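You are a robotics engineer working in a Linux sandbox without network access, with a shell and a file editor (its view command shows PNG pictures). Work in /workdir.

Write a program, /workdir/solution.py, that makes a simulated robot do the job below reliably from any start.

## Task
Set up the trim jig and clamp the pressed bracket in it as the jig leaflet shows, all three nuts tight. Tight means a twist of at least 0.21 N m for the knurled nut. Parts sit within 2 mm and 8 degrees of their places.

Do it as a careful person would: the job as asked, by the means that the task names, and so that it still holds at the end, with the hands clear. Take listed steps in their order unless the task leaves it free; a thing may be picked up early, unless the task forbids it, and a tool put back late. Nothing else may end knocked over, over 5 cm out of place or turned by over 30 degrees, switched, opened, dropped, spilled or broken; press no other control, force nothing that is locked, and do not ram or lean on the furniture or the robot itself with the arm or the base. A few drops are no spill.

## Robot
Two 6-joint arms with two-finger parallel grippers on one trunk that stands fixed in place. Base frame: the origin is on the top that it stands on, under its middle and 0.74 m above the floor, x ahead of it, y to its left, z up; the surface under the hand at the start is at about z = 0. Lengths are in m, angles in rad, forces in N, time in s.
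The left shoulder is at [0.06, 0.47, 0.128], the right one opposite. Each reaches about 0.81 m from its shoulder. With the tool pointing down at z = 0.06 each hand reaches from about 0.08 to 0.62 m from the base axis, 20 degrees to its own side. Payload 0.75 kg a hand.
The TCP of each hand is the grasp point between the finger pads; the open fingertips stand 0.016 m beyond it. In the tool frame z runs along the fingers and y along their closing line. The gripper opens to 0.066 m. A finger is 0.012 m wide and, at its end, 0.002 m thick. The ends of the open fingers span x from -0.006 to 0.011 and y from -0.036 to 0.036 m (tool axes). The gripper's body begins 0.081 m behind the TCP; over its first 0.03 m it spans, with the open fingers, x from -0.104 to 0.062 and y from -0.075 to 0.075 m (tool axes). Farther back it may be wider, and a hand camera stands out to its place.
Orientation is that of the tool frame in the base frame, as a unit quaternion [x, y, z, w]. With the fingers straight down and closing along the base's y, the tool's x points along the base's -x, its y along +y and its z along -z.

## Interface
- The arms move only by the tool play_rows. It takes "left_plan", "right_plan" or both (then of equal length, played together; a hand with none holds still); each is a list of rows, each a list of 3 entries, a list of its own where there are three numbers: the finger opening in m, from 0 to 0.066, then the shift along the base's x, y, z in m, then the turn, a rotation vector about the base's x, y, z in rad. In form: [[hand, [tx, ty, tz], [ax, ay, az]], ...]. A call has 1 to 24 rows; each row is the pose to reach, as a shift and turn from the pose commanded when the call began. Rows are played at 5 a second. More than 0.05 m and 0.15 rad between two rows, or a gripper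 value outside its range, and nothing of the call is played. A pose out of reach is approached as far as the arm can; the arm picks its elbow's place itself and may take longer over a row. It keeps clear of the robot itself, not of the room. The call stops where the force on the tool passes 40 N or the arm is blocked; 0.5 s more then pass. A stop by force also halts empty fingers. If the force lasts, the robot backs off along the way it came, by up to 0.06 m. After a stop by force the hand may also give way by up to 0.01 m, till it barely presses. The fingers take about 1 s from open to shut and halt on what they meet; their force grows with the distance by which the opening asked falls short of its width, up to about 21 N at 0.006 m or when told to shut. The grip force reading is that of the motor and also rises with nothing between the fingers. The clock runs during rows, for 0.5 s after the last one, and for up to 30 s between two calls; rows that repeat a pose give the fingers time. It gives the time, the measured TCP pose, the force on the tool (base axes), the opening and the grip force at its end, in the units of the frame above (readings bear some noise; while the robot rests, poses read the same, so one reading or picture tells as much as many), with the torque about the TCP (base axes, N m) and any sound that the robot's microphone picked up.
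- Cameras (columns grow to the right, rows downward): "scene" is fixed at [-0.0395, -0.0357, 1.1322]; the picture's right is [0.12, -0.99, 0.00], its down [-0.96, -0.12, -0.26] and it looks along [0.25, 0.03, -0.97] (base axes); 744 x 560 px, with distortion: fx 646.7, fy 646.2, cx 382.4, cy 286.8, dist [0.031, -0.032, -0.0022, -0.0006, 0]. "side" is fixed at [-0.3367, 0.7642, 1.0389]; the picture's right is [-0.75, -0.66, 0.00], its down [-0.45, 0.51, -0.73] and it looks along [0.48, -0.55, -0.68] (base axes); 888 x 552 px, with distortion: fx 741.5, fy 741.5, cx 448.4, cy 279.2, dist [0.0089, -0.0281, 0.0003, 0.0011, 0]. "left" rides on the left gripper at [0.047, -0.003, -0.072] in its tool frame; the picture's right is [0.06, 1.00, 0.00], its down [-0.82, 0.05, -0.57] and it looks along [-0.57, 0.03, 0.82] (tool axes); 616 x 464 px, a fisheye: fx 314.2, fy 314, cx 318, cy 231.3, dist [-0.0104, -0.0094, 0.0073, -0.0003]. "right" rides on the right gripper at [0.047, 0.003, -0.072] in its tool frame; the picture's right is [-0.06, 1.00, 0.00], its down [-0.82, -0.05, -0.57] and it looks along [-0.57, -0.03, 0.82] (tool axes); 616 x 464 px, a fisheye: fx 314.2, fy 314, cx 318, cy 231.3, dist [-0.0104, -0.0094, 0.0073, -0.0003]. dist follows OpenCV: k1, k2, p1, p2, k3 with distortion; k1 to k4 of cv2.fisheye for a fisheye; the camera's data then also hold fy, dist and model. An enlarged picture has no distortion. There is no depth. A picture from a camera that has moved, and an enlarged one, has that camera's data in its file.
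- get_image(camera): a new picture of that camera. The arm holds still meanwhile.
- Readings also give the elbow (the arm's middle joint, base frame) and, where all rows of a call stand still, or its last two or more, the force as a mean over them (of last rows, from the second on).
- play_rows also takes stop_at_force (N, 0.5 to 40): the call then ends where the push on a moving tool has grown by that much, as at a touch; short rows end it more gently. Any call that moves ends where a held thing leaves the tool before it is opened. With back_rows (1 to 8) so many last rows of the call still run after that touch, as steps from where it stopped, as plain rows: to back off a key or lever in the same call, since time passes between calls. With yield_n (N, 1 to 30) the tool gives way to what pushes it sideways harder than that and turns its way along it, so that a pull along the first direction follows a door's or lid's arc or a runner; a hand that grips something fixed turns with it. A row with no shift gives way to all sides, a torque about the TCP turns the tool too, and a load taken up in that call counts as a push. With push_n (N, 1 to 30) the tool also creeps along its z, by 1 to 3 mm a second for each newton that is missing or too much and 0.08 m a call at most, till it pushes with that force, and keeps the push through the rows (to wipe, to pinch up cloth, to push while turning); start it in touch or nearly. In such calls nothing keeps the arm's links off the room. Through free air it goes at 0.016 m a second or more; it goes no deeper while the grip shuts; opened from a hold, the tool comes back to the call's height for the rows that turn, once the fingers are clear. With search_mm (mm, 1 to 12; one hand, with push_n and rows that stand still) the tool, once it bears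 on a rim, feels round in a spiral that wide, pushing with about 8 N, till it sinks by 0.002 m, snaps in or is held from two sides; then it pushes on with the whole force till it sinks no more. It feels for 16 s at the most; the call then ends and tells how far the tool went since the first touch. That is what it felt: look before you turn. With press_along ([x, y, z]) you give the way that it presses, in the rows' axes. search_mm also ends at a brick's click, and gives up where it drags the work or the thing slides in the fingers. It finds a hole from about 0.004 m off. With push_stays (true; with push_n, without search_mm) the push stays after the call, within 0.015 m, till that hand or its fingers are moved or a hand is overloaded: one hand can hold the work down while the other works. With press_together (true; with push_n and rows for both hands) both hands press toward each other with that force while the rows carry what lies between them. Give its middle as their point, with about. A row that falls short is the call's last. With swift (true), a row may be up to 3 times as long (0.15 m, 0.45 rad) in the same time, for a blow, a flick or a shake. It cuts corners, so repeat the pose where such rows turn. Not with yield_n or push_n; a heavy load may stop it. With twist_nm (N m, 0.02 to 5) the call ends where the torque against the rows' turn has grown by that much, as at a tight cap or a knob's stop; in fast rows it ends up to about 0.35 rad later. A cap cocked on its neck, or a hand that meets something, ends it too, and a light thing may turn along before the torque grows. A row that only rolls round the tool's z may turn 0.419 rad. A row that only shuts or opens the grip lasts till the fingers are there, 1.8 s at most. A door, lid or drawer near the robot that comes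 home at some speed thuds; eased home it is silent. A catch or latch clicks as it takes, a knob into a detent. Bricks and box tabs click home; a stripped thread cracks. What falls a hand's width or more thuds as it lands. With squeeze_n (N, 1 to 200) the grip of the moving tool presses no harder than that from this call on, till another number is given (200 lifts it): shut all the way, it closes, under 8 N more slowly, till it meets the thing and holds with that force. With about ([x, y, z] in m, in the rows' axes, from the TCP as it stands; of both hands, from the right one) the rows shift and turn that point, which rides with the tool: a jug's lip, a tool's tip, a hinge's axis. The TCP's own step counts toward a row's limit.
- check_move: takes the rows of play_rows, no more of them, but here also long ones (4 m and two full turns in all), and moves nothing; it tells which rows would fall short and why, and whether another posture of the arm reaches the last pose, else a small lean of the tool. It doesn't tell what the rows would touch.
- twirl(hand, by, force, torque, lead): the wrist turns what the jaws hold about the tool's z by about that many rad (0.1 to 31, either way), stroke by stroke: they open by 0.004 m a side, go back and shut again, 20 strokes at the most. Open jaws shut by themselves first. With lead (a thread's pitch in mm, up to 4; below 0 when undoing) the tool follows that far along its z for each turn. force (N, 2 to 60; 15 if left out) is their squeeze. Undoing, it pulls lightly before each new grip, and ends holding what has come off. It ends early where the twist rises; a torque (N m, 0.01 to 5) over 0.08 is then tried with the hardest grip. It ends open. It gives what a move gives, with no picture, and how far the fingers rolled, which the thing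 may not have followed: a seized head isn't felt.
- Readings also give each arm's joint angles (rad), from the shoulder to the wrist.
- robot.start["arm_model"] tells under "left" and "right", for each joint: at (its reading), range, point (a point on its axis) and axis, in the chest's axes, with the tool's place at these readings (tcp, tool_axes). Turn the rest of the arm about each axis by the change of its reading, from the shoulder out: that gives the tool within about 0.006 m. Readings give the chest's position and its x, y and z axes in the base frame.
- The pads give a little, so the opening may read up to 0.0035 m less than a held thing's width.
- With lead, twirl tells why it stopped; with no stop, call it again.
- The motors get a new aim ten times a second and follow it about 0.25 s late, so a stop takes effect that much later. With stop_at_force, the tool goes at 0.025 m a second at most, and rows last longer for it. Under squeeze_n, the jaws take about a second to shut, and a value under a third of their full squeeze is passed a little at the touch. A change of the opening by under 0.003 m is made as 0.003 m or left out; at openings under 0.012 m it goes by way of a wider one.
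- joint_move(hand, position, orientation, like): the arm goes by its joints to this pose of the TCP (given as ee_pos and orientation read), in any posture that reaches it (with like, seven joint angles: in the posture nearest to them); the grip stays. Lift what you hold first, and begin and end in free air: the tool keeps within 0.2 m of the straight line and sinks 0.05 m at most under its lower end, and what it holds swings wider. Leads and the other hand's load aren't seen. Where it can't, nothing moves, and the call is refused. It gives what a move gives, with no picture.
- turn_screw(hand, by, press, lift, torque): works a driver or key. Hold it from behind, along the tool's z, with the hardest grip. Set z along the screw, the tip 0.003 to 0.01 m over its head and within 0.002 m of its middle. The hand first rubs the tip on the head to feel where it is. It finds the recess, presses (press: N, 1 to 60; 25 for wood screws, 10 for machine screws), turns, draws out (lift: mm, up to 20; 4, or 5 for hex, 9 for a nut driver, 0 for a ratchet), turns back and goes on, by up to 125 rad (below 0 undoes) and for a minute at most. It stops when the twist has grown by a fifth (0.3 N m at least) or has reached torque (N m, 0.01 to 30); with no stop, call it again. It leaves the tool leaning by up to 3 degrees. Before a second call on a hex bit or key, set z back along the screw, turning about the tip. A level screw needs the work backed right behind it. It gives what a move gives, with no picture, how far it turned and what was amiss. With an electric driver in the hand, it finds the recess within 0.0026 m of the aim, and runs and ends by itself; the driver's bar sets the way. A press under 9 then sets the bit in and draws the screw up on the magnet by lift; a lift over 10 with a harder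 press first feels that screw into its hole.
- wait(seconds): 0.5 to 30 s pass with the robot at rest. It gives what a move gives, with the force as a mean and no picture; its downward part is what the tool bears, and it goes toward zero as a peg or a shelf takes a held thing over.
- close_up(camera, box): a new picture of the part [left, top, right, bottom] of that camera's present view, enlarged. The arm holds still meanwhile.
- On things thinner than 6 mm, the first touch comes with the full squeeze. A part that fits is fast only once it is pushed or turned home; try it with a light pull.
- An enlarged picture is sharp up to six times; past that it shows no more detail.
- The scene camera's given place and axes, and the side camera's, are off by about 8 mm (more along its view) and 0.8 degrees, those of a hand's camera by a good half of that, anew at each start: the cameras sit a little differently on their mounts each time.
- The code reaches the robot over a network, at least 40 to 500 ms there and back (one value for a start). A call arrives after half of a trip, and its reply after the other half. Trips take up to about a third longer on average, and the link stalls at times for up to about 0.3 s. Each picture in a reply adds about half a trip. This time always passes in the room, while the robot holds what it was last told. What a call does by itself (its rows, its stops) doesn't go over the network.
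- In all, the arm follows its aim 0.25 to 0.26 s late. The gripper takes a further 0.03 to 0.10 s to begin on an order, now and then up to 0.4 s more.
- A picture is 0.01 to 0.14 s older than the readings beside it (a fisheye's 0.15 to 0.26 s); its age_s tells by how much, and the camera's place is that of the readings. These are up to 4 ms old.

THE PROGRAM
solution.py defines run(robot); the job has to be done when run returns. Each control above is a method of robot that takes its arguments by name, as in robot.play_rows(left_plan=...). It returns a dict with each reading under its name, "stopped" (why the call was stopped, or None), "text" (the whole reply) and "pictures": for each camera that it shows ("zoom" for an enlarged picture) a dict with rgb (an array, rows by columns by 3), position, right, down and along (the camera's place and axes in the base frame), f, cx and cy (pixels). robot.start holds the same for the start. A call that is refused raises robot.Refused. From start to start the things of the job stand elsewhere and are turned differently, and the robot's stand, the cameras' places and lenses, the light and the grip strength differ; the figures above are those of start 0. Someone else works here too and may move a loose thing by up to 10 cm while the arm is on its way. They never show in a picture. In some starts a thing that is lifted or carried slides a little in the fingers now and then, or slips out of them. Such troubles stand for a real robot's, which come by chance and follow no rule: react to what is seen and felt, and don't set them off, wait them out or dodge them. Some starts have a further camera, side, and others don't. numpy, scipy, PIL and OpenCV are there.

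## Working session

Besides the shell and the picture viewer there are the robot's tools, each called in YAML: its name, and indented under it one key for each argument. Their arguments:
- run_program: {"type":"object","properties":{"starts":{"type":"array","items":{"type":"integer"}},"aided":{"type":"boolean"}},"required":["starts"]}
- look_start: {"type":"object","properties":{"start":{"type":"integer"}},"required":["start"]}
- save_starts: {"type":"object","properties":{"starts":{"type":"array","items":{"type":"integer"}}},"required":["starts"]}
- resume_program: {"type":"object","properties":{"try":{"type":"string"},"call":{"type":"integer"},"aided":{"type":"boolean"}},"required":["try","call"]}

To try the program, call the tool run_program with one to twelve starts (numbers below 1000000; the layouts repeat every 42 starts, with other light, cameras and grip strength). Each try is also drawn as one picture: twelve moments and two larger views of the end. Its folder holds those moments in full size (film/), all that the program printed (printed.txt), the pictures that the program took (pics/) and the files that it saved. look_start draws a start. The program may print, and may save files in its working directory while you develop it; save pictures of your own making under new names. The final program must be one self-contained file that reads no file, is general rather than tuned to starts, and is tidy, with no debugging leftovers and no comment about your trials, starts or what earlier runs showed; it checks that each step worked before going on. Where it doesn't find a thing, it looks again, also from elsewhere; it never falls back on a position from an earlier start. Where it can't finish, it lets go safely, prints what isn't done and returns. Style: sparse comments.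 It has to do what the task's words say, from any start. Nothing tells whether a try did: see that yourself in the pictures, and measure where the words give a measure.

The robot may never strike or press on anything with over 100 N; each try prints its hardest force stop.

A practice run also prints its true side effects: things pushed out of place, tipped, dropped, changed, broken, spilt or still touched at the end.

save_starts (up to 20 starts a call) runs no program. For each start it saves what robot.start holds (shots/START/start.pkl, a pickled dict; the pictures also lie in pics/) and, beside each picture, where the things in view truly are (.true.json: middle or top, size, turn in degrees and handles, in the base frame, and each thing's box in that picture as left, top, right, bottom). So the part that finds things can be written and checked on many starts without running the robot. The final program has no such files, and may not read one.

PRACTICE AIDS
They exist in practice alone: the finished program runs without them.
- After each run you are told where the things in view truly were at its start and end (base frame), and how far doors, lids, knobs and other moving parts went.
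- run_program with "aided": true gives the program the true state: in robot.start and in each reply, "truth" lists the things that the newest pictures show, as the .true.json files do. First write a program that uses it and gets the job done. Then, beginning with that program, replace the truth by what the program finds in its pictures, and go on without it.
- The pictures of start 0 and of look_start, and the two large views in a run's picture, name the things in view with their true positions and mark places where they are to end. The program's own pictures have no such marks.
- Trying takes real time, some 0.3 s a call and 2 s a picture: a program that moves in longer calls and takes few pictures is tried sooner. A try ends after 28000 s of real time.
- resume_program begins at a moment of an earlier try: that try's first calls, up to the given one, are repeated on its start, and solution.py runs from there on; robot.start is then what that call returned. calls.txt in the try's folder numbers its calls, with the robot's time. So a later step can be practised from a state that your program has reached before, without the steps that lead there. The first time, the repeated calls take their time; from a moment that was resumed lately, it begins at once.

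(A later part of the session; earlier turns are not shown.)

```bash
cd /workdir; cat src/15_shapes.py src/20_view.py src/25_fit.py
```

```text
# ---------------------------------------------------------------- shapes (given in mm, kept in m)

class Section:
    """A plane outline with a table of the signed distance to it."""

    def __init__(self, corners):
        self.corners = np.array(corners, float) * MM
        self.cell = max(np.ptp(self.corners, axis=0).max() / 250, 0.25 * MM)
        self.low = self.corners.min(0) - 0.03
        self.high = self.corners.max(0) + 0.03
        grid = np.stack(np.meshgrid(*map(np.arange, self.low, self.high + 2 * self.cell, [self.cell] * 2),
                                    indexing='ij'), -1)
        gap, inside = np.full(grid.shape[:2], np.inf), np.zeros(grid.shape[:2], bool)
        for a, b in zip(self.corners, np.roll(self.corners, -1, 0)):
            d, side = grid - a, b - a
            t = np.clip(d @ side / (side @ side), 0, 1)
            gap = np.minimum(gap, np.linalg.norm(d - t[..., None] * side, axis=-1))
            if side[1]:
                inside ^= ((d[..., 1] < 0) != (d[..., 1] < side[1])) & (d[..., 0] < d[..., 1] * side[0] / side[1])
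        self.table = np.where(inside, -gap, gap)

    def distance(self, u, v):
        i, j = ((np.clip(w, self.low[k], self.high[k]) - self.low[k]) / self.cell for k, w in enumerate((u, v)))
        return map_coordinates(self.table, [i, j], order=1)


def circle(x, y, z, r, n=24):
    """Edge samples, as rows of a point and a direction, of a level circle."""
    a = (np.arange(n) + 0.5) * 2 * np.pi / n
    c, s = np.cos(a), np.sin(a)
    return np.c_[(x + r * c) * MM, (y + r * s) * MM, np.full(n, z * MM), -s, c, np.zeros(n)]


def stroke(a, b, step):
    """Edge samples of a straight line."""
    a, b = np.array(a, float), np.array(b, float)
    n = int(round(np.linalg.norm(b - a) / step))
    return np.c_[(a + (np.arange(n)[:, None] + 0.5) / max(n, 1) * (b - a)) * MM, np.tile(unit(b - a), (n, 1))]


def outline(corners, z, step):
    return np.vstack([stroke([*a, z], [*b, z], step) for a, b in zip(corners, np.roll(corners, -1, 0))])


def moved(T, edges):
    return np.c_[apply(T, edges[:, :3]), edges[:, 3:] @ T[:3, :3].T]


def oblong(x, y):
    return [(-x, -y), (x, -y), (x, y), (-x, y)]


class Turned:
    """A body turned about z from a profile of (radius, height), from the bottom to the top."""

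    def __init__(self, profile):
        self.profile = np.array(profile, float)
        self.section = Section(np.vstack([self.profile, self.profile[::-1] * (-1, 1)]))
        r = self.profile[:, 0].max()
        self.box = np.array([(-r, -r, profile[0][1]), (r, r, profile[-1][1])]) * MM
        self.rings = np.vstack([circle(0, 0, z, r, int(12 + 2.2 * r)) for r, z in profile])

    def distance(self, P):
        return self.section.distance(np.hypot(P[..., 0], P[..., 1]), P[..., 2])

    def edges(self, eye):
        edges, eye = [self.rings], eye / MM
        for (r0, z0), (r1, z1) in zip(self.profile, self.profile[1:]):
            if z1 - z0 > 1:
                cos = (r0 + (r1 - r0) / (z1 - z0) * (eye[2] - z0)) / max(np.hypot(*eye[:2]), 1e-6)
                for a in np.arctan2(eye[1], eye[0]) + np.arccos(cos) * np.array([-1, 1]) if abs(cos) < 1 else ():
                    c, s = np.cos(a), np.sin(a)
                    edges.append(stroke((r0 * c, r0 * s, z0), (r1 * c, r1 * s, z1), 2.0))
        return np.vstack(edges)


class Slab:
    """An outline in x and y, drawn out between two heights."""

    def __init__(self, corners, bottom, top, step=5.0):
        self.section = Section(corners)
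        self.box = np.c_[[np.min(corners, 0), np.max(corners, 0)], [bottom, top]] * MM
        self.lines = np.vstack([outline(corners, bottom, step), outline(corners, top, step)]
                               + [stroke([*c, bottom], [*c, top], step) for c in corners])

    def distance(self, P):
        across = self.section.distance(P[..., 0], P[..., 1])
        along = np.maximum(self.box[0, 2] - P[..., 2], P[..., 2] - self.box[1, 2])
        return np.minimum(np.maximum(across, along), 0) + np.hypot(np.maximum(across, 0), np.maximum(along, 0))

    def edges(self, eye):
        return self.lines


class Shape:
    """Solids, each at its pose, and further edges such as those of holes."""

    def __init__(self, solids, marks=()):
        self.solids = [s if isinstance(s, tuple) else (s, np.eye(4)) for s in solids]
        self.marks = np.vstack([np.zeros((0, 6)), *marks])
        corners = np.vstack([apply(T, np.array(np.meshgrid(*solid.box.T)).reshape(3, -1).T)
                             for solid, T in self.solids])
        self.box = np.array([corners.min(0), corners.max(0)])
        self.middle, self.radius = self.box.mean(0), np.linalg.norm(self.box[1] - self.box[0]) / 2

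    def distance(self, P, far=0.025):
        """Signed distance, cut off at far."""
        gap = np.full(P.shape[:-1], far)
        for solid, T in self.solids:
            Q = apply(inv(T), P)
            near = ((Q > solid.box[0] - far) & (Q < solid.box[1] + far)).all(-1)
            if near.any():
                gap[near] = np.minimum(gap[near], solid.distance(Q[near]))
        return gap

    def edges(self, eye):
        return np.vstack([self.marks] + [moved(T, solid.edges(apply(inv(T), eye))) for solid, T in self.solids])


def at(x, y, z=0.0):
    return pose(np.array([x, y, z]) * MM)


SPIGOT = [(4.4, 0), (5.9, 1.5), (5.9, 12)]
REST = Shape([Turned(SPIGOT + [(11, 12), (11, 31), (10, 32)])])
PIN = Shape([Turned(SPIGOT + [(11, 12), (11, 32), (4.4, 32), (4.4, 37.4), (1.2, 46)])])
HEEL = Shape([Turned(SPIGOT + [(11, 12), (11, 34.8), (3, 34.8), (3, 38.6), (1.8, 40)])])
GUIDE = Shape([Turned(SPIGOT + [(10.35, 12), (10.35, 60), (5.3, 72)])])
NUT = Shape([Turned([(9, 0), (9, 6), (14, 6), (14, 17)])], [circle(0, 0, z, 4.2) for z in (0, 17)])
WASHER = Shape([Turned([(12, 0), (12, 4)])], [circle(0, 0, z, 5.2) for z in (0, 4)])
STRAP = Shape([Slab([(-42, -12), (22, -12), (38, -6), (38, 6), (22, 12), (-42, 12)], 0.5, 9.5, 3)],
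              [circle(x, 0, z, r) for x, r in ((0, 5.35), (-32, 4.7)) for z in (0, 10)])
HAT = [(-46, 0), (46, 0), (46, 3), (18.5, 3), (18.5, 29.2), (-18.5, 29.2), (-18.5, 3), (-46, 3)]
BRACKET = Shape([(Slab(HAT, -116, 116, 7), pose(R=spin(0, np.pi / 2)))],
                [circle(0, y, 29.3, 7.5) for y in (-70, 0, 70)] + [circle(32, y, 3.1, 4.9) for y in (-96, 96)])
STUD = Turned([(3.2, 18), (3.2, 30), (3.9, 31), (3.9, 65.5), (2.6, 66.7)])
BOLT = Turned([(7, 18), (7, 23)])

PLATE_TOP = 18 * MM
HOLES = [(x, y) for x in (-96, -32, 32, 96) for y in (-96, -48, 0, 48, 96)] + [(0, 128), (0, -128)]
STUDS = [(64, 0), (-64, 96), (-64, -96)]
PLATE_HOLES = np.array([(x, y, 18) for x, y in HOLES]) * MM
PLATE = Shape([Slab(oblong(115, 150), 0, 18, 12)] + [(STUD, at(*s)) for s in STUDS]
              + [(BOLT, at(*b)) for b in oblong(102, 138)], [circle(x, y, 18, 6.3, 16) for x, y in HOLES])

RACK_HOLES = [(x, y) for x in (-81, -27, 27, 81) for y in (-54, 0, 54)]
RACK = Shape([Slab(oblong(106, 78), 0, 19, 10)], [circle(x, y, 19, 6.5, 16) for x, y in RACK_HOLES])
PEDESTAL, SPIKE = Turned([(8, 4), (8, 15), (3.3, 15), (3.3, 19)]), Turned([(8, 4), (8, 14), (3.3, 14), (3.3, 22)])
RAIL = Slab(oblong(4, 58), 4, 15, 8)
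TRAY = Shape([Slab(oblong(105, 65), 0, 4, 6), (RAIL, at(35, 0)), (RAIL, at(75, 0))]
             + [(solid, at(x, y)) for solid, x in ((PEDESTAL, -27), (SPIKE, -83)) for y in (-46, 0, 46)])
LEAFLET = Shape([(Slab([(0, 2), (148, 259), (185, 2)], -210, 210, 10), pose(R=spin(0, np.pi / 2)))])
MAST = Shape([Turned([(50, 0), (50, 42), (36, 42), (36, 100)]),
              (Turned([(20, 0), (20, 500)]), pose((-0.004, 0, 0.09), spin(1, -0.33)))])
SHOULDER = Shape([Turned([(108, 0), (108, 14), (66, 14), (66, 70), (55, 70), (55, 160)]),
                  (Slab(oblong(70, 55), 0, 65, 50), at(-140, 0))])
# ---------------------------------------------------------------- pictures

def given_pose(picture):
    return pose(picture['position'], np.column_stack([picture[k] for k in ('right', 'down', 'along')]))


class View:
    """A picture with its camera's pose. For a hand's camera the pose follows the arm's calibration."""

    def __init__(self, picture, arm=None):
        self.rgb, self.arm = picture['rgb'], arm
        self.size = np.array(self.rgb.shape[1::-1])
        self.f = np.array([picture['f'], picture.get('fy', picture['f'])])
        self.centre = np.array([picture['cx'], picture['cy']])
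        self.model, self.dist = picture.get('model'), picture.get('dist')
        self.T = given_pose(picture)
        self.cache = {}
        if arm:
            self.reading, self.width = arm.ik(self.T @ inv(arm.nominal_mount))[0], arm.width
            self.update()

    def update(self):
        self.tool = self.arm.fk(self.reading + self.arm.offsets)
        self.T = self.tool @ self.arm.mount

    @property
    def eye(self):
        return self.T[:3, 3]

    def project(self, P, T=None):
        T = self.T if T is None else T
        C = (np.asarray(P) - T[:3, 3]) @ T[:3, :3]
        if self.model == 'fisheye':
            r = np.maximum(np.hypot(C[..., 0], C[..., 1]), 1e-9)
            a = np.minimum(np.arctan2(r, C[..., 2]), 1.5)
            k, s = self.dist, a * a
            xy = C[..., :2] * (a * (1 + s * (k[0] + s * (k[1] + s * (k[2] + s * k[3])))) / r)[..., None]
        else:
            xy = C[..., :2] / np.maximum(C[..., 2:], 1e-4)
            if self.model:
                k1, k2, p1, p2, k3 = self.dist
                x, y, s = xy[..., 0], xy[..., 1], np.minimum((xy ** 2).sum(-1), 1.2)
                g = 1 + s * (k1 + s * (k2 + s * k3))
                xy = np.stack([x * g + 2 * p1 * x * y + p2 * (s + 2 * x * x),
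                               y * g + 2 * p2 * x * y + p1 * (s + 2 * y * y)], -1)
        return xy * self.f + self.centre

    def rays(self, uv):
        uv = np.asarray(uv, float).reshape(-1, 1, 2)
        K = np.array([[self.f[0], 0, self.centre[0]], [0, self.f[1], self.centre[1]], [0, 0, 1]])
        undistort = cv2.fisheye.undistortPoints if self.model == 'fisheye' else cv2.undistortPoints
        xy = undistort(uv, K, np.array(self.dist, float) if self.model else None).reshape(-1, 2)
        return unit(np.c_[xy, np.ones(len(xy))]) @ self.T[:3, :3].T

    def inside(self, uv, margin=2):
        ok = ((uv >= margin) & (uv <= self.size - 1 - margin)).all(-1)
        if self.model == 'fisheye':
            ok &= np.linalg.norm((uv - self.centre) / self.f, axis=-1) < 1.02
        return ok

    def scale(self, p):
        """Pixels per metre at point p."""
        return self.f[0] / np.linalg.norm(p - self.eye)

    def grey(self):
        return cv2.GaussianBlur(self.rgb.astype(np.float32).mean(2), (0, 0), 0.6)

    def smooth(self):
        if 'smooth' not in self.cache:
            self.cache['smooth'] = np.log(cv2.GaussianBlur(self.rgb.astype(np.float32), (0, 0), 0.8) + 25)
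        return self.cache['smooth']

    def grain(self):
        """The usual step between near pixels where there is no edge."""
        if 'grain' not in self.cache:
            image = self.smooth()[::3]
            steps = np.linalg.norm(image[:, 2:] - image[:, :-2], axis=2)
            self.cache['grain'] = max(float(np.median(steps[steps > 0])), 0.006)
        return self.cache['grain']


def sample(image, uv):
    """Bilinear samples of an image at pixel places of shape (n, m, 2)."""
    uv = np.asarray(uv, np.float32)
    return cv2.remap(image, uv[..., 0], uv[..., 1], cv2.INTER_LINEAR, borderMode=cv2.BORDER_REPLICATE)


def disc(n):
    return cv2.getStructuringElement(cv2.MORPH_ELLIPSE, (int(n) | 1, int(n) | 1))


def plan_view(view, image, low, high, z, cell):
    """The image as seen from above on the level z; rows run along x, columns along y."""
    xs, ys = (np.arange(a, b, cell) for a, b in zip(low, high))
    P = np.stack(np.broadcast_arrays(xs[:, None], ys[None], z), -1)
    uv = view.project(P)
    return sample(image, uv), view.inside(uv)


def best_match(score, points, low, cell, yaws):
    """The place and yaw at which the given plane points collect the highest mean score."""
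    pad = int(np.linalg.norm(points[:, :2], axis=1).max() / cell) + 2
    padded = np.pad(score, pad)
    best = (-np.inf, None)
    for yaw in yaws:
        total = np.zeros_like(score)
        for i, j in np.round(points @ spin(2, yaw)[:2].T / cell).astype(int) + pad:
            total += padded[i:i + score.shape[0], j:j + score.shape[1]]
        at = np.unravel_index(total.argmax(), total.shape)
        if total[at] / len(points) > best[0]:
            best = total[at] / len(points), flat(*(np.array(low) + np.array(at) * cell), yaw)
    return best
# ---------------------------------------------------------------- fitting shapes to pictures

FINGER = np.array([(-85, -30, 33, 6, 28), (-45, -25, 29, 6, 28), (-20, -16, 18, 2.5, 17),
                   (0, -6, 13, 0, 7.5), (16, 0, 9.5, 0, 2.2)]) * MM


def in_fingers(P, width, margin):
    """Whether points in the tool frame lie in a finger. FINGER rows: z, x from, x to, inner and outer face."""
    x0, x1, y0, y1 = (np.interp(P[..., 2], FINGER[:, 0], column) for column in FINGER.T[1:])
    y = np.abs(P[..., 1]) - width / 2
    return ((P[..., 0] > x0 - margin) & (P[..., 0] < x1 + margin) & (y > y0 - margin / 3) & (y < y1 + margin)
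            & (P[..., 2] < FINGER[-1, 0] + margin))


def visible(view, P, things):
    """Whether the view sees the points past its own fingers and past the things (shape, pose)."""
    way = unit(view.eye - P)
    seen = view.inside(view.project(P), 4)
    if view.arm:
        out = np.minimum(np.arange(0.02, 0.125, 0.003), np.linalg.norm(view.eye - P, axis=1)[:, None])
        seen &= ~in_fingers(apply(inv(view.tool), view.eye - out[..., None] * way[:, None]), view.width, 1.5 * MM).any(1)
    steps = np.r_[0.7, 1.4, 2.2, 3.2, 4.5, np.arange(6, 30, 2.0), np.arange(30, 110, 4.0)] * MM
    for shape, T in things:
        d = apply(T, shape.middle) - P
        near = seen & (np.linalg.norm(np.cross(d, way), axis=1) < shape.radius) & ((d * way).sum(1) > -shape.radius)
        if near.any():
            rays = P[near, None] + steps[:, None] * way[near, None]
            seen[near] = shape.distance(apply(inv(T), rays), 0.0).min(1) > -0.12 * MM
    return seen


class Probes:
    """Short lines across a shape's edges in one view, with the edge strength found along each."""

    def __init__(self, view, shape, T, reach, others=()):
        edges = shape.edges(apply(inv(T), view.eye))
        world = moved(T, edges)
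        along = view.project(world[:, :3] + 0.5 * MM * world[:, 3:]) - view.project(world[:, :3])
        self.scale = view.f[0] / np.linalg.norm(world[:, :3] - view.eye, axis=1)
        keep = np.linalg.norm(along, axis=1) > 0.12 * MM * self.scale
        keep[keep] = visible(view, world[keep, :3], [(shape, T), *others])
        self.view, self.points, self.scale = view, edges[keep, :3], self.scale[keep]
        self.count = len(self.points)
        if not self.count:
            return
        along = unit(along[keep])
        self.uv, self.normal = view.project(world[keep, :3]), along[:, ::-1] * (1, -1)
        n = int(np.clip(reach * np.median(self.scale), 4, 60))
        self.offsets = np.arange(-n, n + 1.0)
        lines = self.uv[:, None] + np.arange(-n - 1, n + 2)[:, None] * self.normal[:, None]
        length = np.clip(0.3 * MM * self.scale, 0.7, 3)[:, None, None]
        colour = sum(sample(view.smooth(), lines + k * length * along[:, None]) for k in (-1, 0, 1)) / 3
        step = np.linalg.norm(colour[:, 2:] - colour[:, :-2], axis=2) * view.inside(lines[:, 1:-1])
        ridge = np.maximum(step - grey_opening(step, (1, 9)) - view.grain(), 0)
        crest = step / np.maximum(grey_dilation(step, (1, 5)), 1e-6)
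        self.strength = ridge / (ridge + 3 * view.grain()) * crest ** 4

    def across(self, T):
        return ((self.view.project(apply(T, self.points)) - self.uv) * self.normal).sum(1)

    def pull(self, T, blur):
        """Where the edges lie near the present ones, how sure that is, and the blur in pixels."""
        sigma = np.maximum(blur * self.scale, 0.8)
        gap = self.offsets - self.across(T)[:, None]
        chance = self.strength * np.exp(-0.5 * (gap / sigma[:, None]) ** 2)
        total = chance.sum(1)
        return (chance * gap).sum(1) / np.maximum(total, 1e-9), total / (total + 0.5), sigma

    def support(self, T):
        gap = np.abs(self.offsets - self.across(T)[:, None])
        return (self.strength * (gap < np.maximum(0.25 * MM * self.scale, 1.0)[:, None])).max(1)


def fit(shape, T, views, doubt, others=(), axes=np.eye(3), blur=None):
    """Refines a pose to the edges in the views, and tells the share of edges that it then finds.

    doubt holds the spread of the given pose: shifts along the axes and turns about them."""
    doubt = np.array(doubt, float)
    middle = apply(T, shape.middle)
    blur = blur or max(doubt[:3].max(), 0.5 * MM)

    def posed(x):
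        return pose(middle + axes @ x[:3], turn(axes @ x[3:])) @ pose(-middle) @ T

    x = np.zeros(6)
    for last in (False, False, False, True):
        probes = [p for p in (Probes(view, shape, posed(x), 2.5 * blur, others) for view in views) if p.count]
        if not probes:
            return T, 0.0
        slopes = [np.stack([p.across(posed(x + d)) for d in np.eye(6) * 1e-5], 1) / 1e-5 for p in probes]
        for _ in range(4):
            H, g = np.diag(doubt ** -2.0), -x / doubt ** 2
            for p, J in zip(probes, slopes):
                gap, sure, sigma = p.pull(posed(x), blur)
                weight = sure / sigma ** 2 / 4
                H, g = H + J.T @ (J * weight[:, None]), g + J.T @ (gap * weight)
            x = x + 1.3 * np.linalg.solve(H, g)
            blur = 0.15 * MM if last else max(blur * 0.8, 0.15 * MM)
    return posed(x), np.concatenate([p.support(posed(x)) for p in probes]).mean()
```

```bash
cd /workdir; cat src/30_calib.py src/40_world.py; cat dev/build.py dev/devlog.py dev/x0.py dev/ck.py
```

```text
# ---------------------------------------------------------------- calibration

def hole_map(view, low, high, z, cell=1.5 * MM):
    """How much each place on the level z looks like the middle of a dark hole."""
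    grey, seen = plan_view(view, np.log(view.grey() + 4), low, high, z, cell)
    core = cv2.GaussianBlur(grey, (0, 0), 2.5 * MM / cell)
    ring = disc(26 * MM / cell).astype(np.float32)
    ring[cv2.distanceTransform(np.pad(ring, 1).astype(np.uint8), cv2.DIST_L2, 3)[1:-1, 1:-1] > 1.5] = 0
    darkest = cv2.erode(cv2.GaussianBlur(grey, (0, 0), 1.0), ring.astype(np.uint8))
    return cv2.GaussianBlur(np.clip(darkest - core, 0, 0.4) * seen / 0.4, (0, 0), 1.5 * MM / cell)


def find_plate(view):
    low, high, cell = (0.05, -0.55), (0.65, 0.4), 2 * MM
    return best_match(hole_map(view, low, high, PLATE_TOP, cell).astype(np.float32), PLATE_HOLES, low, cell,
                      np.radians(np.arange(-30, 30.1, 1.5)))


def dark_spots(view, size):
    """Middles of the dark, round spots of about the given size in pixels."""
    grey = view.grey()
    around = cv2.morphologyEx(grey, cv2.MORPH_CLOSE, disc(2 * size))
    n, labels, stats, middles = cv2.connectedComponentsWithStats((grey < 0.68 * around).astype(np.uint8))
    spots = []
    for i in np.flatnonzero((stats[:, 4] > max(12, 0.08 * size ** 2)) & (stats[:, 4] < 2 * size ** 2)):
        x, y, w, h, area = stats[i]
        spread = np.linalg.eigvalsh(np.cov(np.nonzero(labels[y:y + h, x:x + w] == i)))
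        if area > 0.95 * 4 * np.pi * np.sqrt(max(spread.prod(), 0)) and spread[1] < 4 * spread[0]:
            spots.append(middles[i])
    spots = np.reshape(spots, (-1, 2))
    return spots[view.inside(spots, size * 0.7)]


def match_holes(view, holes, doubt):
    """Pairs holes with dark spots in a view whose direction is off by up to doubt (rad)."""
    spots = dark_spots(view, min(14 * MM * view.f[0] / abs(view.eye[2] - PLATE_TOP), 60))
    best = (0, np.zeros(0, int), np.zeros((0, 2)))
    if len(spots) < 5:
        return best[1:]
    seen, known = view.rays(spots), unit(holes - view.eye)
    spacing = 0.048 * view.scale(holes.mean(0))
    tried = []
    for j, i in zip(*np.nonzero(seen @ known.T > np.cos(doubt))):
        w = np.cross(seen[j], known[i]) @ view.T[:3, :3]
        if any(np.linalg.norm(w - old) < 0.015 for old in tried):
            continue
        tried.append(w)
        x = np.r_[0, 0, 0, w]
        for reach in (0.25 * spacing, 0.15 * spacing, 0.08 * spacing, 2.0, 1.0):
            uv = view.project(holes, view.T @ twist(x))
            gaps = np.linalg.norm(uv[:, None] - spots, axis=2)
            found = np.flatnonzero(gaps.min(1) < reach)
            if len(found) < 5:
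                break
            paired = spots[gaps.argmin(1)[found]]
            J = np.stack([(view.project(holes[found], view.T @ twist(x + d)) - uv[found]).ravel() / 1e-5
                          for d in np.eye(6) * 1e-5], 1)
            x = x + np.linalg.solve(J.T @ J + np.diag([300] * 3 + [10] * 3), J.T @ (paired - uv[found]).ravel())
        else:
            score = len(found) - np.linalg.norm(x[:3]) / 0.02 - np.linalg.norm(x[3:]) / 0.08
            if score > best[0]:
                best = score, found, paired
    return best[1:]


class Calibration:
    """Fits joint offsets, camera mounts and the plate's place to the plate's holes as the hands see them."""

    def __init__(self, arms, plate):
        self.arms, self.plate, self.sightings = arms, plate, []
        self.prior = np.r_[plate[:2, 3], yaw_of(plate), np.zeros(12 * len(arms))]
        one_arm = [0.03, 0.006, 0.006, 0.04, 0.01, 0.04, 0.006, 0.006, 0.008, 0.007, 0.007, 0.007]
        self.spread = np.r_[0.015, 0.015, 0.02, one_arm * len(arms)]
        self.x = self.prior.copy()

    def use(self, x):
        self.plate = flat(*x[:3])
        for arm, values in zip(self.arms, x[3:].reshape(-1, 12)):
            arm.offsets, arm.mount_error = values[:6].copy(), values[6:].copy()
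        for view, _, _ in self.sightings:
            view.update()

    def misses(self):
        return [view.project(apply(self.plate, holes)) - spots for view, holes, spots in self.sightings]

    def add(self, view, doubt):
        found, spots = match_holes(view, apply(self.plate, PLATE_HOLES), doubt)
        if len(found) < 7:
            return False
        self.sightings.append((view, PLATE_HOLES[found], spots))
        before = self.x
        self.fit()
        if max(np.median(np.linalg.norm(m, axis=1)) for m in self.misses()) > 1.5:
            self.sightings.pop()
            self.x = before
            self.use(before)
            view.update()
            return False
        return True

    def fit(self):
        def residuals(x):
            self.use(x)
            misses = np.concatenate(self.misses()).ravel() / 0.5
            return np.r_[misses / (1 + misses ** 2 / 4) ** 0.25, (x - self.prior) / self.spread]

        self.x = least_squares(residuals, self.x, x_scale=self.spread, max_nfev=15, ftol=1e-4).x
        self.use(self.x)
# ---------------------------------------------------------------- the room, and moving in it

FAR = 0.025


def shell(low, high, step):
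    """Points on the faces of a box."""
    grid = np.stack(np.meshgrid(*(np.linspace(a, b, int(np.ceil((b - a) / step)) + 1) for a, b in zip(low, high))), -1)
    grid = grid.reshape(-1, len(low))
    return grid[(np.isclose(grid, low) | np.isclose(grid, high)).any(1)]


def finger_points():
    points = []
    for z in np.array([16, 13, 10, 6, 1, -5, -12, -20, -29, -39, -50, -62, -74]) * MM:
        x0, x1, y0, y1 = (np.interp(z, FINGER[:, 0], column) for column in FINGER.T[1:])
        step = 3.5 * MM + (16 * MM - z) / 9
        points.append(np.c_[(ring := shell((x0, y0), (x1, y1), step)), np.full(len(ring), z)])
    return np.vstack(points)


FINGER_POINTS = finger_points()
BODY_POINTS = np.vstack([shell((-36, -75, -108), (36, 75, -78), 15), shell((-110, -26, -138), (-36, 26, -93), 15),
                         shell((36, -18, -95), (63, 18, -71), 13)]) * MM


def hand_points(opening):
    """Points on the hand in the tool frame, and the room that each needs beyond what a fingertip needs."""
    finger = FINGER_POINTS + Y * opening / 2
    points = np.vstack([finger, finger * (1, -1, 1), BODY_POINTS])
    return points, np.clip(-0.07 * points[:, 2], 0, 6 * MM)


class Part:
    def __init__(self, kind, T):
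        self.kind, self.T, self.seat = kind, T, None

    @property
    def middle(self):
        return apply(self.T, self.kind.shape.middle)


class World:
    """What is known to stand where."""

    def __init__(self, arms):
        self.robot_body = [(MAST, pose())] + [(SHOULDER, pose(arm.base * (1, 1, 0))) for arm in arms]
        self.fixtures = {LEAFLET: flat(0.49, -0.05, 0)}
        self.parts = []
        self.right_wall, self.far_wall = -0.60, 0.72

    @property
    def plate(self):
        return self.fixtures[PLATE]

    def things(self, *without):
        return (self.robot_body + list(self.fixtures.items())
                + [(part.kind.shape, part.T) for part in self.parts if part not in without])

    def gaps(self, P, *without):
        """Distance from each point to the nearest thing, cut off at FAR."""
        gap = np.minimum(P[..., 2], FAR)
        for shape, T in self.things(*without):
            middle = apply(T, shape.middle)
            near = P[..., 2] < middle[2] + np.abs(T[2, :3]) @ (shape.box[1] - shape.middle) + FAR
            for k in (0, 1):
                near &= np.abs(P[..., k] - middle[k]) < shape.radius + FAR
            if near.any():
                gap[near] = np.minimum(gap[near], shape.distance(apply(inv(T), P[near]), FAR))
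        return gap

    def room(self, arm, q, opening, *without, load=None):
        """The least clearance of the arm, and of points that it carries, at each set of joint angles."""
        _, fore, tool = arm.links(np.atleast_2d(q))
        points, need = hand_points(opening)
        if load is not None:
            points, need = np.vstack([points, load]), np.r_[need, np.zeros(len(load))]
        P = points @ np.swapaxes(tool[:, :3, :3], 1, 2) + tool[:, None, :3, 3]
        gap = self.gaps(P, *without)
        gap = np.minimum(gap, np.minimum(P[..., 1] - self.right_wall, self.far_wall - P[..., 0]))
        gap = np.where(gap < FAR, gap - need, FAR).min(1)
        links = np.concatenate([T[:, None, :3, 3] + T[:, None, :3, 2] * along[:, None] for T, along in
                                ((tool, np.linspace(-0.13, -0.22, 5)), (fore, np.linspace(0.1, 0.3, 8)))], 1)
        ball = np.vstack([np.eye(3), -np.eye(3)]) * 0.03
        wide = self.gaps(links[:, :, None] + ball, *without).min((1, 2))
        return np.minimum(gap, np.where(wide < FAR, wide - 0.012, FAR))


def resampled(path, arm):
    """Joint angles along a path of waypoints, close enough together to check for collisions."""
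    out = []
    for a, b in zip(path, path[1:]):
        sweep = np.abs(b - a) @ np.array([0.55, 0.55, 0.45, 0.25, 0.25, 0.12])
        out.append(np.linspace(a, b, int(sweep / 0.015) + 2))
    return np.vstack(out)


def raised(arm, q, rise):
    """Joint angles with the hand higher up, and drawn in where the reach asks for it."""
    T = arm.fk(q)
    inward = unit((arm.base - T[:3, 3]) * (1, 1, 0))
    options, margin = arm.ik(shifted(T, rise * Z + np.linspace(0, rise, 6)[:, None] * inward))
    return options[(margin > 0).argmax()] if (margin > 0).any() else None


def route(world, arm, start, goal, opening, *without, load=None):
    """Waypoints from start to goal with the most room, or None."""
    ends = world.room(arm, np.array([start, goal]), opening, *without, load=load)
    high = lambda q: np.r_[q[0], arm.ik(pose(arm.base * (1, 1, 0) + (0.27, 0, 0.26), DOWN))[0][1:5], q[5]]
    best = (-np.inf, None)
    for level, home in ((0, 0), (0.11, 0), (0.14, 0), (0.18, 0), (0.23, 0), (0.18, 1), (0.23, 1)):
        a, b = (raised(arm, q, max(level - arm.fk(q)[2, 3], 0)) if level else q for q in (start, goal))
        if a is None or b is None:
            continue
        path = [start, a] + [high(a), high(b)] * home + [b, goal]
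        points = resampled(path, arm)
        tcp = arm.fk(points)[:, :3, 3]
        wanted = np.minimum(0.018, np.minimum(*(end + 0.25 * np.linalg.norm(tcp - tcp[i], axis=1) - 3 * MM
                                                for end, i in zip(ends, (0, -1)))))
        room = world.room(arm, points, opening, *without, load=load)
        spare = (room - wanted).min()
        if spare > best[0] and room.min() > min(ends.min(), 4 * MM) - 2 * MM:
            best = spare, [q for q, before in zip(path[1:], path) if np.abs(q - before).max() > 1e-3] or [goal]
        if best[0] >= 0:
            break
    return best[1]


def view_poses(arm, point, distance, steepness, headings):
    """Tool poses from which the camera sees the point, clear of the fingers, from these directions."""
    R = spin(2, headings) @ spin(1, steepness + 0.38 - np.pi / 2) @ DOWN
    sight = spin(2, headings) @ np.array([np.cos(steepness), 0, -np.sin(steepness)])
    return pose(point - distance * sight - R @ arm.mount[:3, 3], R)
import sys,glob,os
os.chdir('/workdir')
parts=sorted(glob.glob('src/*.py'))
src='\n\n'.join(open(f).read().rstrip('\n')+'\n' for f in parts)
open('dev/lib.py','w').write(src)
for f in sys.argv[1:]: src+='\n\n'+open(f).read()
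open('solution.py','w').write(src)
compile(src,'solution.py','exec'); print(len(src.splitlines()),'lines')
import pickle, time
class Spy:
    def __init__(s,robot): s._r=robot; s.start=robot.start; s.Refused=robot.Refused; s.n=0; s.truth=robot.start.get('truth')
    def __getattr__(s,k):
        f=getattr(s._r,k)
        def g(**a):
            r=f(**a); s.n+=1
            if r.get('truth'): s.truth=r['truth']
            if 'clock' in r: s.clock=r['clock']
            return r
        return g
def dump_views(views,name,**extra):
    out=[]
    for v in views:
        d={k:x for k,x in v.__dict__.items() if k not in('arm','cache','rgb')}
        d['png']=cv2.imencode('.png',v.rgb)[1]; d['hand']=v.arm.name if v.arm else None; out.append(d)
    pickle.dump(dict(views=out,**extra),open(name,'wb'))
np.set_printoptions(precision=2,suppress=True,linewidth=170)
class _P(pickle.Pickler):
    def persistent_id(s,o):
        if isinstance(o,Spy): return ('robot',)
        if isinstance(o,type) and globals().get(o.__name__) is o and o.__module__==Spy.__module__: return ('cls',o.__name__)
        if isinstance(o,np.ndarray) and o.dtype==np.uint8 and o.ndim==3 and o.size>200000:
            return ('img',cv2.imencode('.png',o)[1].tobytes())
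        if type(o).__name__=='Kind' : return ('kind',o.name)
        return None
def save_state(name,o):
    with open(name,'wb') as f: _P(f,4).dump(o)
def load_state(name,robot):
    class U(pickle.Unpickler):
        def persistent_load(s,p):
            if p[0]=='img': return cv2.imdecode(np.frombuffer(p[1],np.uint8),1)
            if p[0]=='kind': return KINDS[p[1]]
            return robot if p[0]=='robot' else globals()[p[1]]
    return U(open(name,'rb')).load()
def look(a,box=None):
    r=a.robot.close_up(camera=a.name,box=box) if box else a.robot.get_image(camera=a.name)
    return View(r['pictures']['zoom' if box else a.name],a)
def zoom(a,v,p,h=60):
    u=np.clip(v.project(p),h,v.size-h); return look(a,[int(u[0]-h),int(u[1]-h),int(u[0]+h),int(u[1]+h)])
park=lambda a:a.ik(pose(a.base*[1,1,0]+[0.22,0,0.25],DOWN))[0]
def go(a,q):
    s=a.follow([a.q+(q-a.q)*f for f in (0.25,0.5,0.75,1)])
    if s: print('stop',s)
def setup(robot):
    arms=[Arm(robot,'left'),Arm(robot,'right')]
    for a in arms: a.sync(park(a))
    sc=View(robot.get_image(camera='scene')['pictures']['scene'])
    s,plate=find_plate(sc)
    cal=Calibration(arms,plate)
    for a in arms:
        for k,(dx,dy,z,yaw,tx,ty) in enumerate([(0,0.1,0.22,0,0,0),(0,0.1,0.15,-1.2,0,0),(0,0.06,0.12,1.2,0,0),(0,0.06,0.12,2.6,0,0),(-0.04,0.0,0.12,0,-0.5,0),(0.0,0.1,0.12,0,0,0.5),(-0.03,0.12,0.12,-0.5,0,-0.5)]):
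            p=plate[:3,3]+[dx,dy*a.side,z]; az=np.arctan2(*(p-a.base)[1::-1])
            R=spin(2,az)@spin(0,ty)@spin(1,tx)@spin(2,yaw*a.side)@DOWN
            while a.ik(pose(p,R))[1]<0.0 and np.linalg.norm((p-a.base)[:2])>0.3: p=p-0.01*spin(2,az)[:,0]
            go(a,a.ik(pose(p,R))[0])
            v=look(a); ok=cal.add(v,0.2 if k<2 else 0.1)
        print(a.name,np.array([np.median(np.linalg.norm(m,axis=1)) for m in cal.misses()]))
        go(a,park(a))
    return arms,cal,sc
def view_pose(a,p,dist,elev,az,off=0.3):
    d=np.array([np.cos(elev)*np.cos(az),np.cos(elev)*np.sin(az),-np.sin(elev)])
    side=np.cross(Z,[np.cos(az),np.sin(az),0])
    z=turn(side*off)@d; x=np.cross(-side,z)
    x=np.cross(side,z); R=np.column_stack([x,side,z])
    return pose(np.array(p)-d*dist-R@a.mount[:3,3],R)
def shoot(a,p,dist,elev,az,h=60):
    T=view_pose(a,p,dist,np.radians(elev),np.radians(az)); q,m=a.ik(T)
    if m<0: print('unreachable',p,elev,az); return []
    up=lambda T:a.ik(shifted(T,Z*max(0,0.17-T[2,3])))[0]
    a.follow([up(a.tool),up(T),q]); a.robot.wait(seconds=0.5)
    v=look(a); z=zoom(a,v,np.array(p),h); v.tag=z.tag=(p,elev,az); print(p,elev,az,T[:3,3]); return [v,z]
from lib import *
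import lib, pickle
np.set_printoptions(precision=2,suppress=True,linewidth=170)
def load(name):
    class U(pickle.Unpickler):
        def persistent_load(s,p):
            if p[0]=='img': return cv2.imdecode(np.frombuffer(p[1],np.uint8),1)
            if p[0]=='kind': return lib.KINDS[p[1]]
            return None if p[0]=='robot' else getattr(lib,p[1])
    return U(open(name,'rb')).load()
def bgr(v): return np.ascontiguousarray(v.rgb[:,:,::-1])
def plan(v,z,low,high,cell,grid=0.05,gain=1):
    im,ok=plan_view(v,v.rgb,low,high,z,cell); im=np.ascontiguousarray(np.clip(im[::-1,::-1,::-1]*float(gain),0,255).astype(np.uint8)); H,W=im.shape[:2]
    for x in np.arange(np.ceil(low[0]/grid),high[0]/grid)*grid:
        r=int(round(H-1-(x-low[0])/cell)); im[r,::4]=(0,255,255); cv2.putText(im,'%.0f'%(x*1e3),(0,r-2),0,0.35,(0,255,255))
    for y in np.arange(np.ceil(low[1]/grid),high[1]/grid)*grid:
        c=int(round(W-1-(y-low[1])/cell)); im[::4,c]=(0,255,255); cv2.putText(im,'%.0f'%(y*1e3),(c+2,10),0,0.35,(0,255,255))
    return im
import json,glob
def from_pic(f,arm,width=0.066):
    d=json.load(open(f[:-4]+'.json')); d['rgb']=np.ascontiguousarray(cv2.imread(f)[:,:,::-1])
    if arm: arm.width=width
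    return View(d,arm)
def draw(v,items,others=(),k=1.0,crop=None,im=None):
    im=bgr(v) if im is None else im
    if k!=1: im=cv2.resize(im,None,fx=k,fy=k,interpolation=cv2.INTER_CUBIC)
    for shape,T in items:
        p=Probes(v,shape,T,0.001,others)
        if not p.count: continue
        for uv,n,s in zip(p.uv,p.normal,p.support(T)):
            c=((uv+0.5)*k-0.5)*16; t=n[::-1]*(1,-1)*24
            cv2.line(im,tuple((c-t).astype(int)),tuple((c+t).astype(int)),(0,255,0) if s>0.3 else (255,0,255),1,cv2.LINE_AA,4)
    if crop is not None:
        u=(v.project(crop[0])*k).astype(int); h=crop[1]; im=np.pad(im,((h,h),(h,h),(0,0))); u=np.clip(u,0,np.array(im.shape[1::-1])-2*h); im=im[u[1]:u[1]+2*h,u[0]:u[0]+2*h].copy()
    return im
from mont import mont
def frame_plan(v,T,z,low,high,cell,grid=10):
    xs,ys=(np.arange(a,b,cell) for a,b in zip(low,high))
    P=np.stack(np.broadcast_arrays(xs[None],ys[::-1,None],z),-1)*1e-3
    im=np.ascontiguousarray(sample(v.rgb,v.project(apply(T,P)))[:,:,::-1]); H,W=im.shape[:2]
    for x in np.arange(np.ceil(low[0]/grid),high[0]/grid)*grid:
        c=min(int(round((x-low[0])/cell)),W-1); im[::4,c]=(0,255,255); cv2.putText(im,'%.0f'%x,(c+2,H-3),0,0.35,(0,255,255))
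    for y in np.arange(np.ceil(low[1]/grid),high[1]/grid)*grid:
        r=max(H-1-int(round((y-low[1])/cell)),0); im[r,::4]=(0,255,255); cv2.putText(im,'%.0f'%y,(2,r-2),0,0.35,(0,255,255))
    return im
```

```bash
cd /workdir; cat dev/m6.py dev/truth.py dev/mont.py; ls runs | tail -30; ls shots/1 shots/1/pics; cat shots/1/pics/*scene*.true.json | head -c 2500
```

```text
from ck import *
import time,copy
arms,cal,sc,tr=load('../runs/010_start1/ck.pkl'); W=World(arms)
proto=cal.sightings[0][0]
print(len(hand_points(0.03)[0]))
xs,ys=np.arange(-0.05,0.68,0.01),np.arange(-0.85,0.56,0.01)
P=np.stack(np.broadcast_arrays(xs[:,None],ys[None],0.015),-1).reshape(-1,3)
cnt=np.zeros(len(P)); good=np.zeros(len(P))
def poses(a):
    out=[]
    for az,r,yaw,tilt in ([(d,0.30,90,-15) for d in (-5,-25,-45,-65,-85)]+[(d,0.42,-90,-15) for d in (-80,-62,-44)]+[(-25,.42,0,-25),(-5,.42,0,-25),(-20,.25,0,-25),(-60,.25,0,-25)] if a.side>0 else
                       [(d,0.30,-90,-15) for d in (85,65,45,25,5)]+[(0,0.32,-60,5),(5,.42,0,-25),(25,.42,0,-25)]+[(d,0.42,90,-15) for d in (44,62,80)]+[(60,.25,0,-25)]):
        A=spin(2,np.radians(az)); out.append(pose(a.base*(1,1,0)+A[:,0]*r+0.22*Z,A@spin(2,np.radians(yaw))@spin(1,-np.radians(tilt))@DOWN))
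    return out
for a in arms:
    last=None
    for T in poses(a):
        q,m=a.ik(T); v=copy.copy(proto); v.arm=a; v.reading=q-a.offsets; v.width=0.066; v.update()
        d=P-v.eye; ok=visible(v,P,W.things())&(np.linalg.norm(d,axis=1)<0.45)
        cnt+=ok; t=time.time(); r=route(W,a,last,q,0.066) if last is not None else [0]; last=q
        print(a.name,T[:3,3],round(m,2),W.room(a,q,0.066)*1e3,r and len(r),round(time.time()-t,2),ok.sum())
im=cv2.applyColorMap((np.minimum(cnt,6).reshape(len(xs),-1)[::-1,::-1]*42).astype(np.uint8),cv2.COLORMAP_JET)
cv2.imwrite('../v/m1.png',cv2.resize(im,None,fx=5,fy=5,interpolation=cv2.INTER_NEAREST))
import json,glob,pickle
def things(s):
    out={}
    for f in sorted(glob.glob(f'/workdir/shots/{s}/pics/*.true.json')):
        for t in json.load(open(f))['things']:
            out[(t['name'],tuple(t['centre'] if 'centre' in t else t.get('top')))]=t
    return list(out.values())
def start(s): return pickle.load(open(f'/workdir/shots/{s}/start.pkl','rb'))
import sys, cv2, numpy as np
def mont(files, out, cols=3, scale=1.0, labels=None):
    ims=[cv2.imread(f) if isinstance(f,str) else f for f in files]
    ims=[cv2.resize(i,None,fx=scale,fy=scale,interpolation=cv2.INTER_AREA if scale<1 else cv2.INTER_CUBIC) if scale!=1 else i for i in ims]
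    h=max(i.shape[0] for i in ims); w=max(i.shape[1] for i in ims)
    rows=(len(ims)+cols-1)//cols
    M=np.zeros((rows*h,cols*w,3),np.uint8)
    for k,i in enumerate(ims):
        r,c=divmod(k,cols); M[r*h:r*h+i.shape[0],c*w:c*w+i.shape[1]]=i
        t=labels[k] if labels else (files[k][-28:] if isinstance(files[k],str) else str(k))
        cv2.putText(M,str(t),(c*w+4,r*h+16),0,0.5,(0,255,255),1)
    cv2.imwrite(out,M)
if __name__=='__main__':
    mont(sys.argv[4:],sys.argv[1],int(sys.argv[2]),float(sys.argv[3]))
004_start0
005_start20
006_start1
007_start1
007_start11
007_start13
007_start17
008_start1
009_start1
010_start1
011_start1
012_start1
013_start1
014_start1
015_start1
016_start1
017_start1
shots/1:
pics
start.pkl

shots/1/pics:
000_left.json
000_left.png
000_left.true.json
000_right.json
000_right.png
000_right.true.json
000_scene.json
000_scene.png
000_scene.true.json
000_side.json
000_side.png
000_side.true.json
{"time_s": 0.0, "things": [{"name": "black rest button", "centre": [0.079, 0.245, 0.016], "size": [0.022, 0.022, 0.032], "yaw": 57.0, "tilt": 0, "foot_top_z": [0.0, 0.032], "box": [217, 299, 230, 310]}, {"name": "black rest button", "centre": [0.351, 0.403, 0.016], "size": [0.022, 0.022, 0.032], "yaw": -81.0, "tilt": 0, "foot_top_z": [0.0, 0.032], "box": [229, 159, 242, 172]}, {"name": "black rest button", "centre": [0.489, 0.317, 0.016], "size": [0.022, 0.022, 0.032], "yaw": 169.0, "tilt": 0, "foot_top_z": [0.0, 0.032], "box": [297, 131, 307, 140]}, {"name": "brass locating pin", "centre": [0.091, 0.024, 0.023], "size": [0.022, 0.022, 0.046], "yaw": -134.0, "tilt": 0, "foot_top_z": [0.0, 0.046], "box": [307, 349, 318, 360]}, {"name": "brass locating pin", "centre": [0.179, 0.368, 0.023], "size": [0.022, 0.022, 0.046], "yaw": -147.0, "tilt": 0, "foot_top_z":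 [0.0, 0.046], "box": [197, 231, 210, 243]}, {"name": "red guide post", "centre": [0.421, 0.34, 0.036], "size": [0.021, 0.021, 0.072], "yaw": 57.0, "tilt": 0, "foot_top_z": [0.0, 0.072], "box": [270, 145, 280, 162]}, {"name": "red guide post", "centre": [0.475, 0.085, 0.036], "size": [0.021, 0.021, 0.072], "yaw": 115.0, "tilt": 0, "foot_top_z": [0.0, 0.072], "box": [380, 184, 390, 201]}, {"name": "blue heel post", "centre": [0.172, 0.197, 0.02], "size": [0.022, 0.022, 0.04], "yaw": 61.0, "tilt": 0, "foot_top_z": [0.0, 0.04], "box": [260, 274, 272, 287]}, {"name": "blue heel post", "centre": [0.225, 0.398, 0.02], "size": [0.022, 0.022, 0.04], "yaw": -175.0, "tilt": 0, "foot_top_z": [0.0, 0.04], "box": [198, 206, 211, 218]}, {"name": "blue heel post", "centre": [0.222, 0.302, 0.02], "size": [0.022, 0.022, 0.04], "yaw": 36.0, "tilt": 0, "foot_top_z": [0.0, 0.04], "box": [234, 230, 246, 242]}, {"name": "pressed seat bracket", "centre": [0.414, -0.508, 0.015], "size": [0.232, 0.092, 0.029], "yaw": 22.0, "tilt": 0, "foot_top_z": [0.0, 0.029], "box": [572, 305, 627, 420]}, {"name": "clamp strap", "centre": [0.431, -0.277, 0.02], "size": [0.024, 0.08, 0.01], "yaw": -99.0, "tilt": 0, "foot_top_z": [0.015, 0.025], "box": [498, 282, 528, 315]}, {"name": "thick washer", "centre": [0.35, -0.264, 0.017], "size": [0.024, 0.024, 0.004], "yaw": -99.0, "tilt": 0, "foot_top_z": [0.015, 0.019], "box": [487, 320, 496, 331]}, {"name": "clamp strap", "centre": [0.424, -0.322, 0.02], "size": [0.024, 0.08, 0.01], "yaw": -99.0, "tilt": 0, "foot_top_z": [0.015, 0.025], "box": [514, 296, 545, 329]}, {"name": "thick washer", "centr
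```

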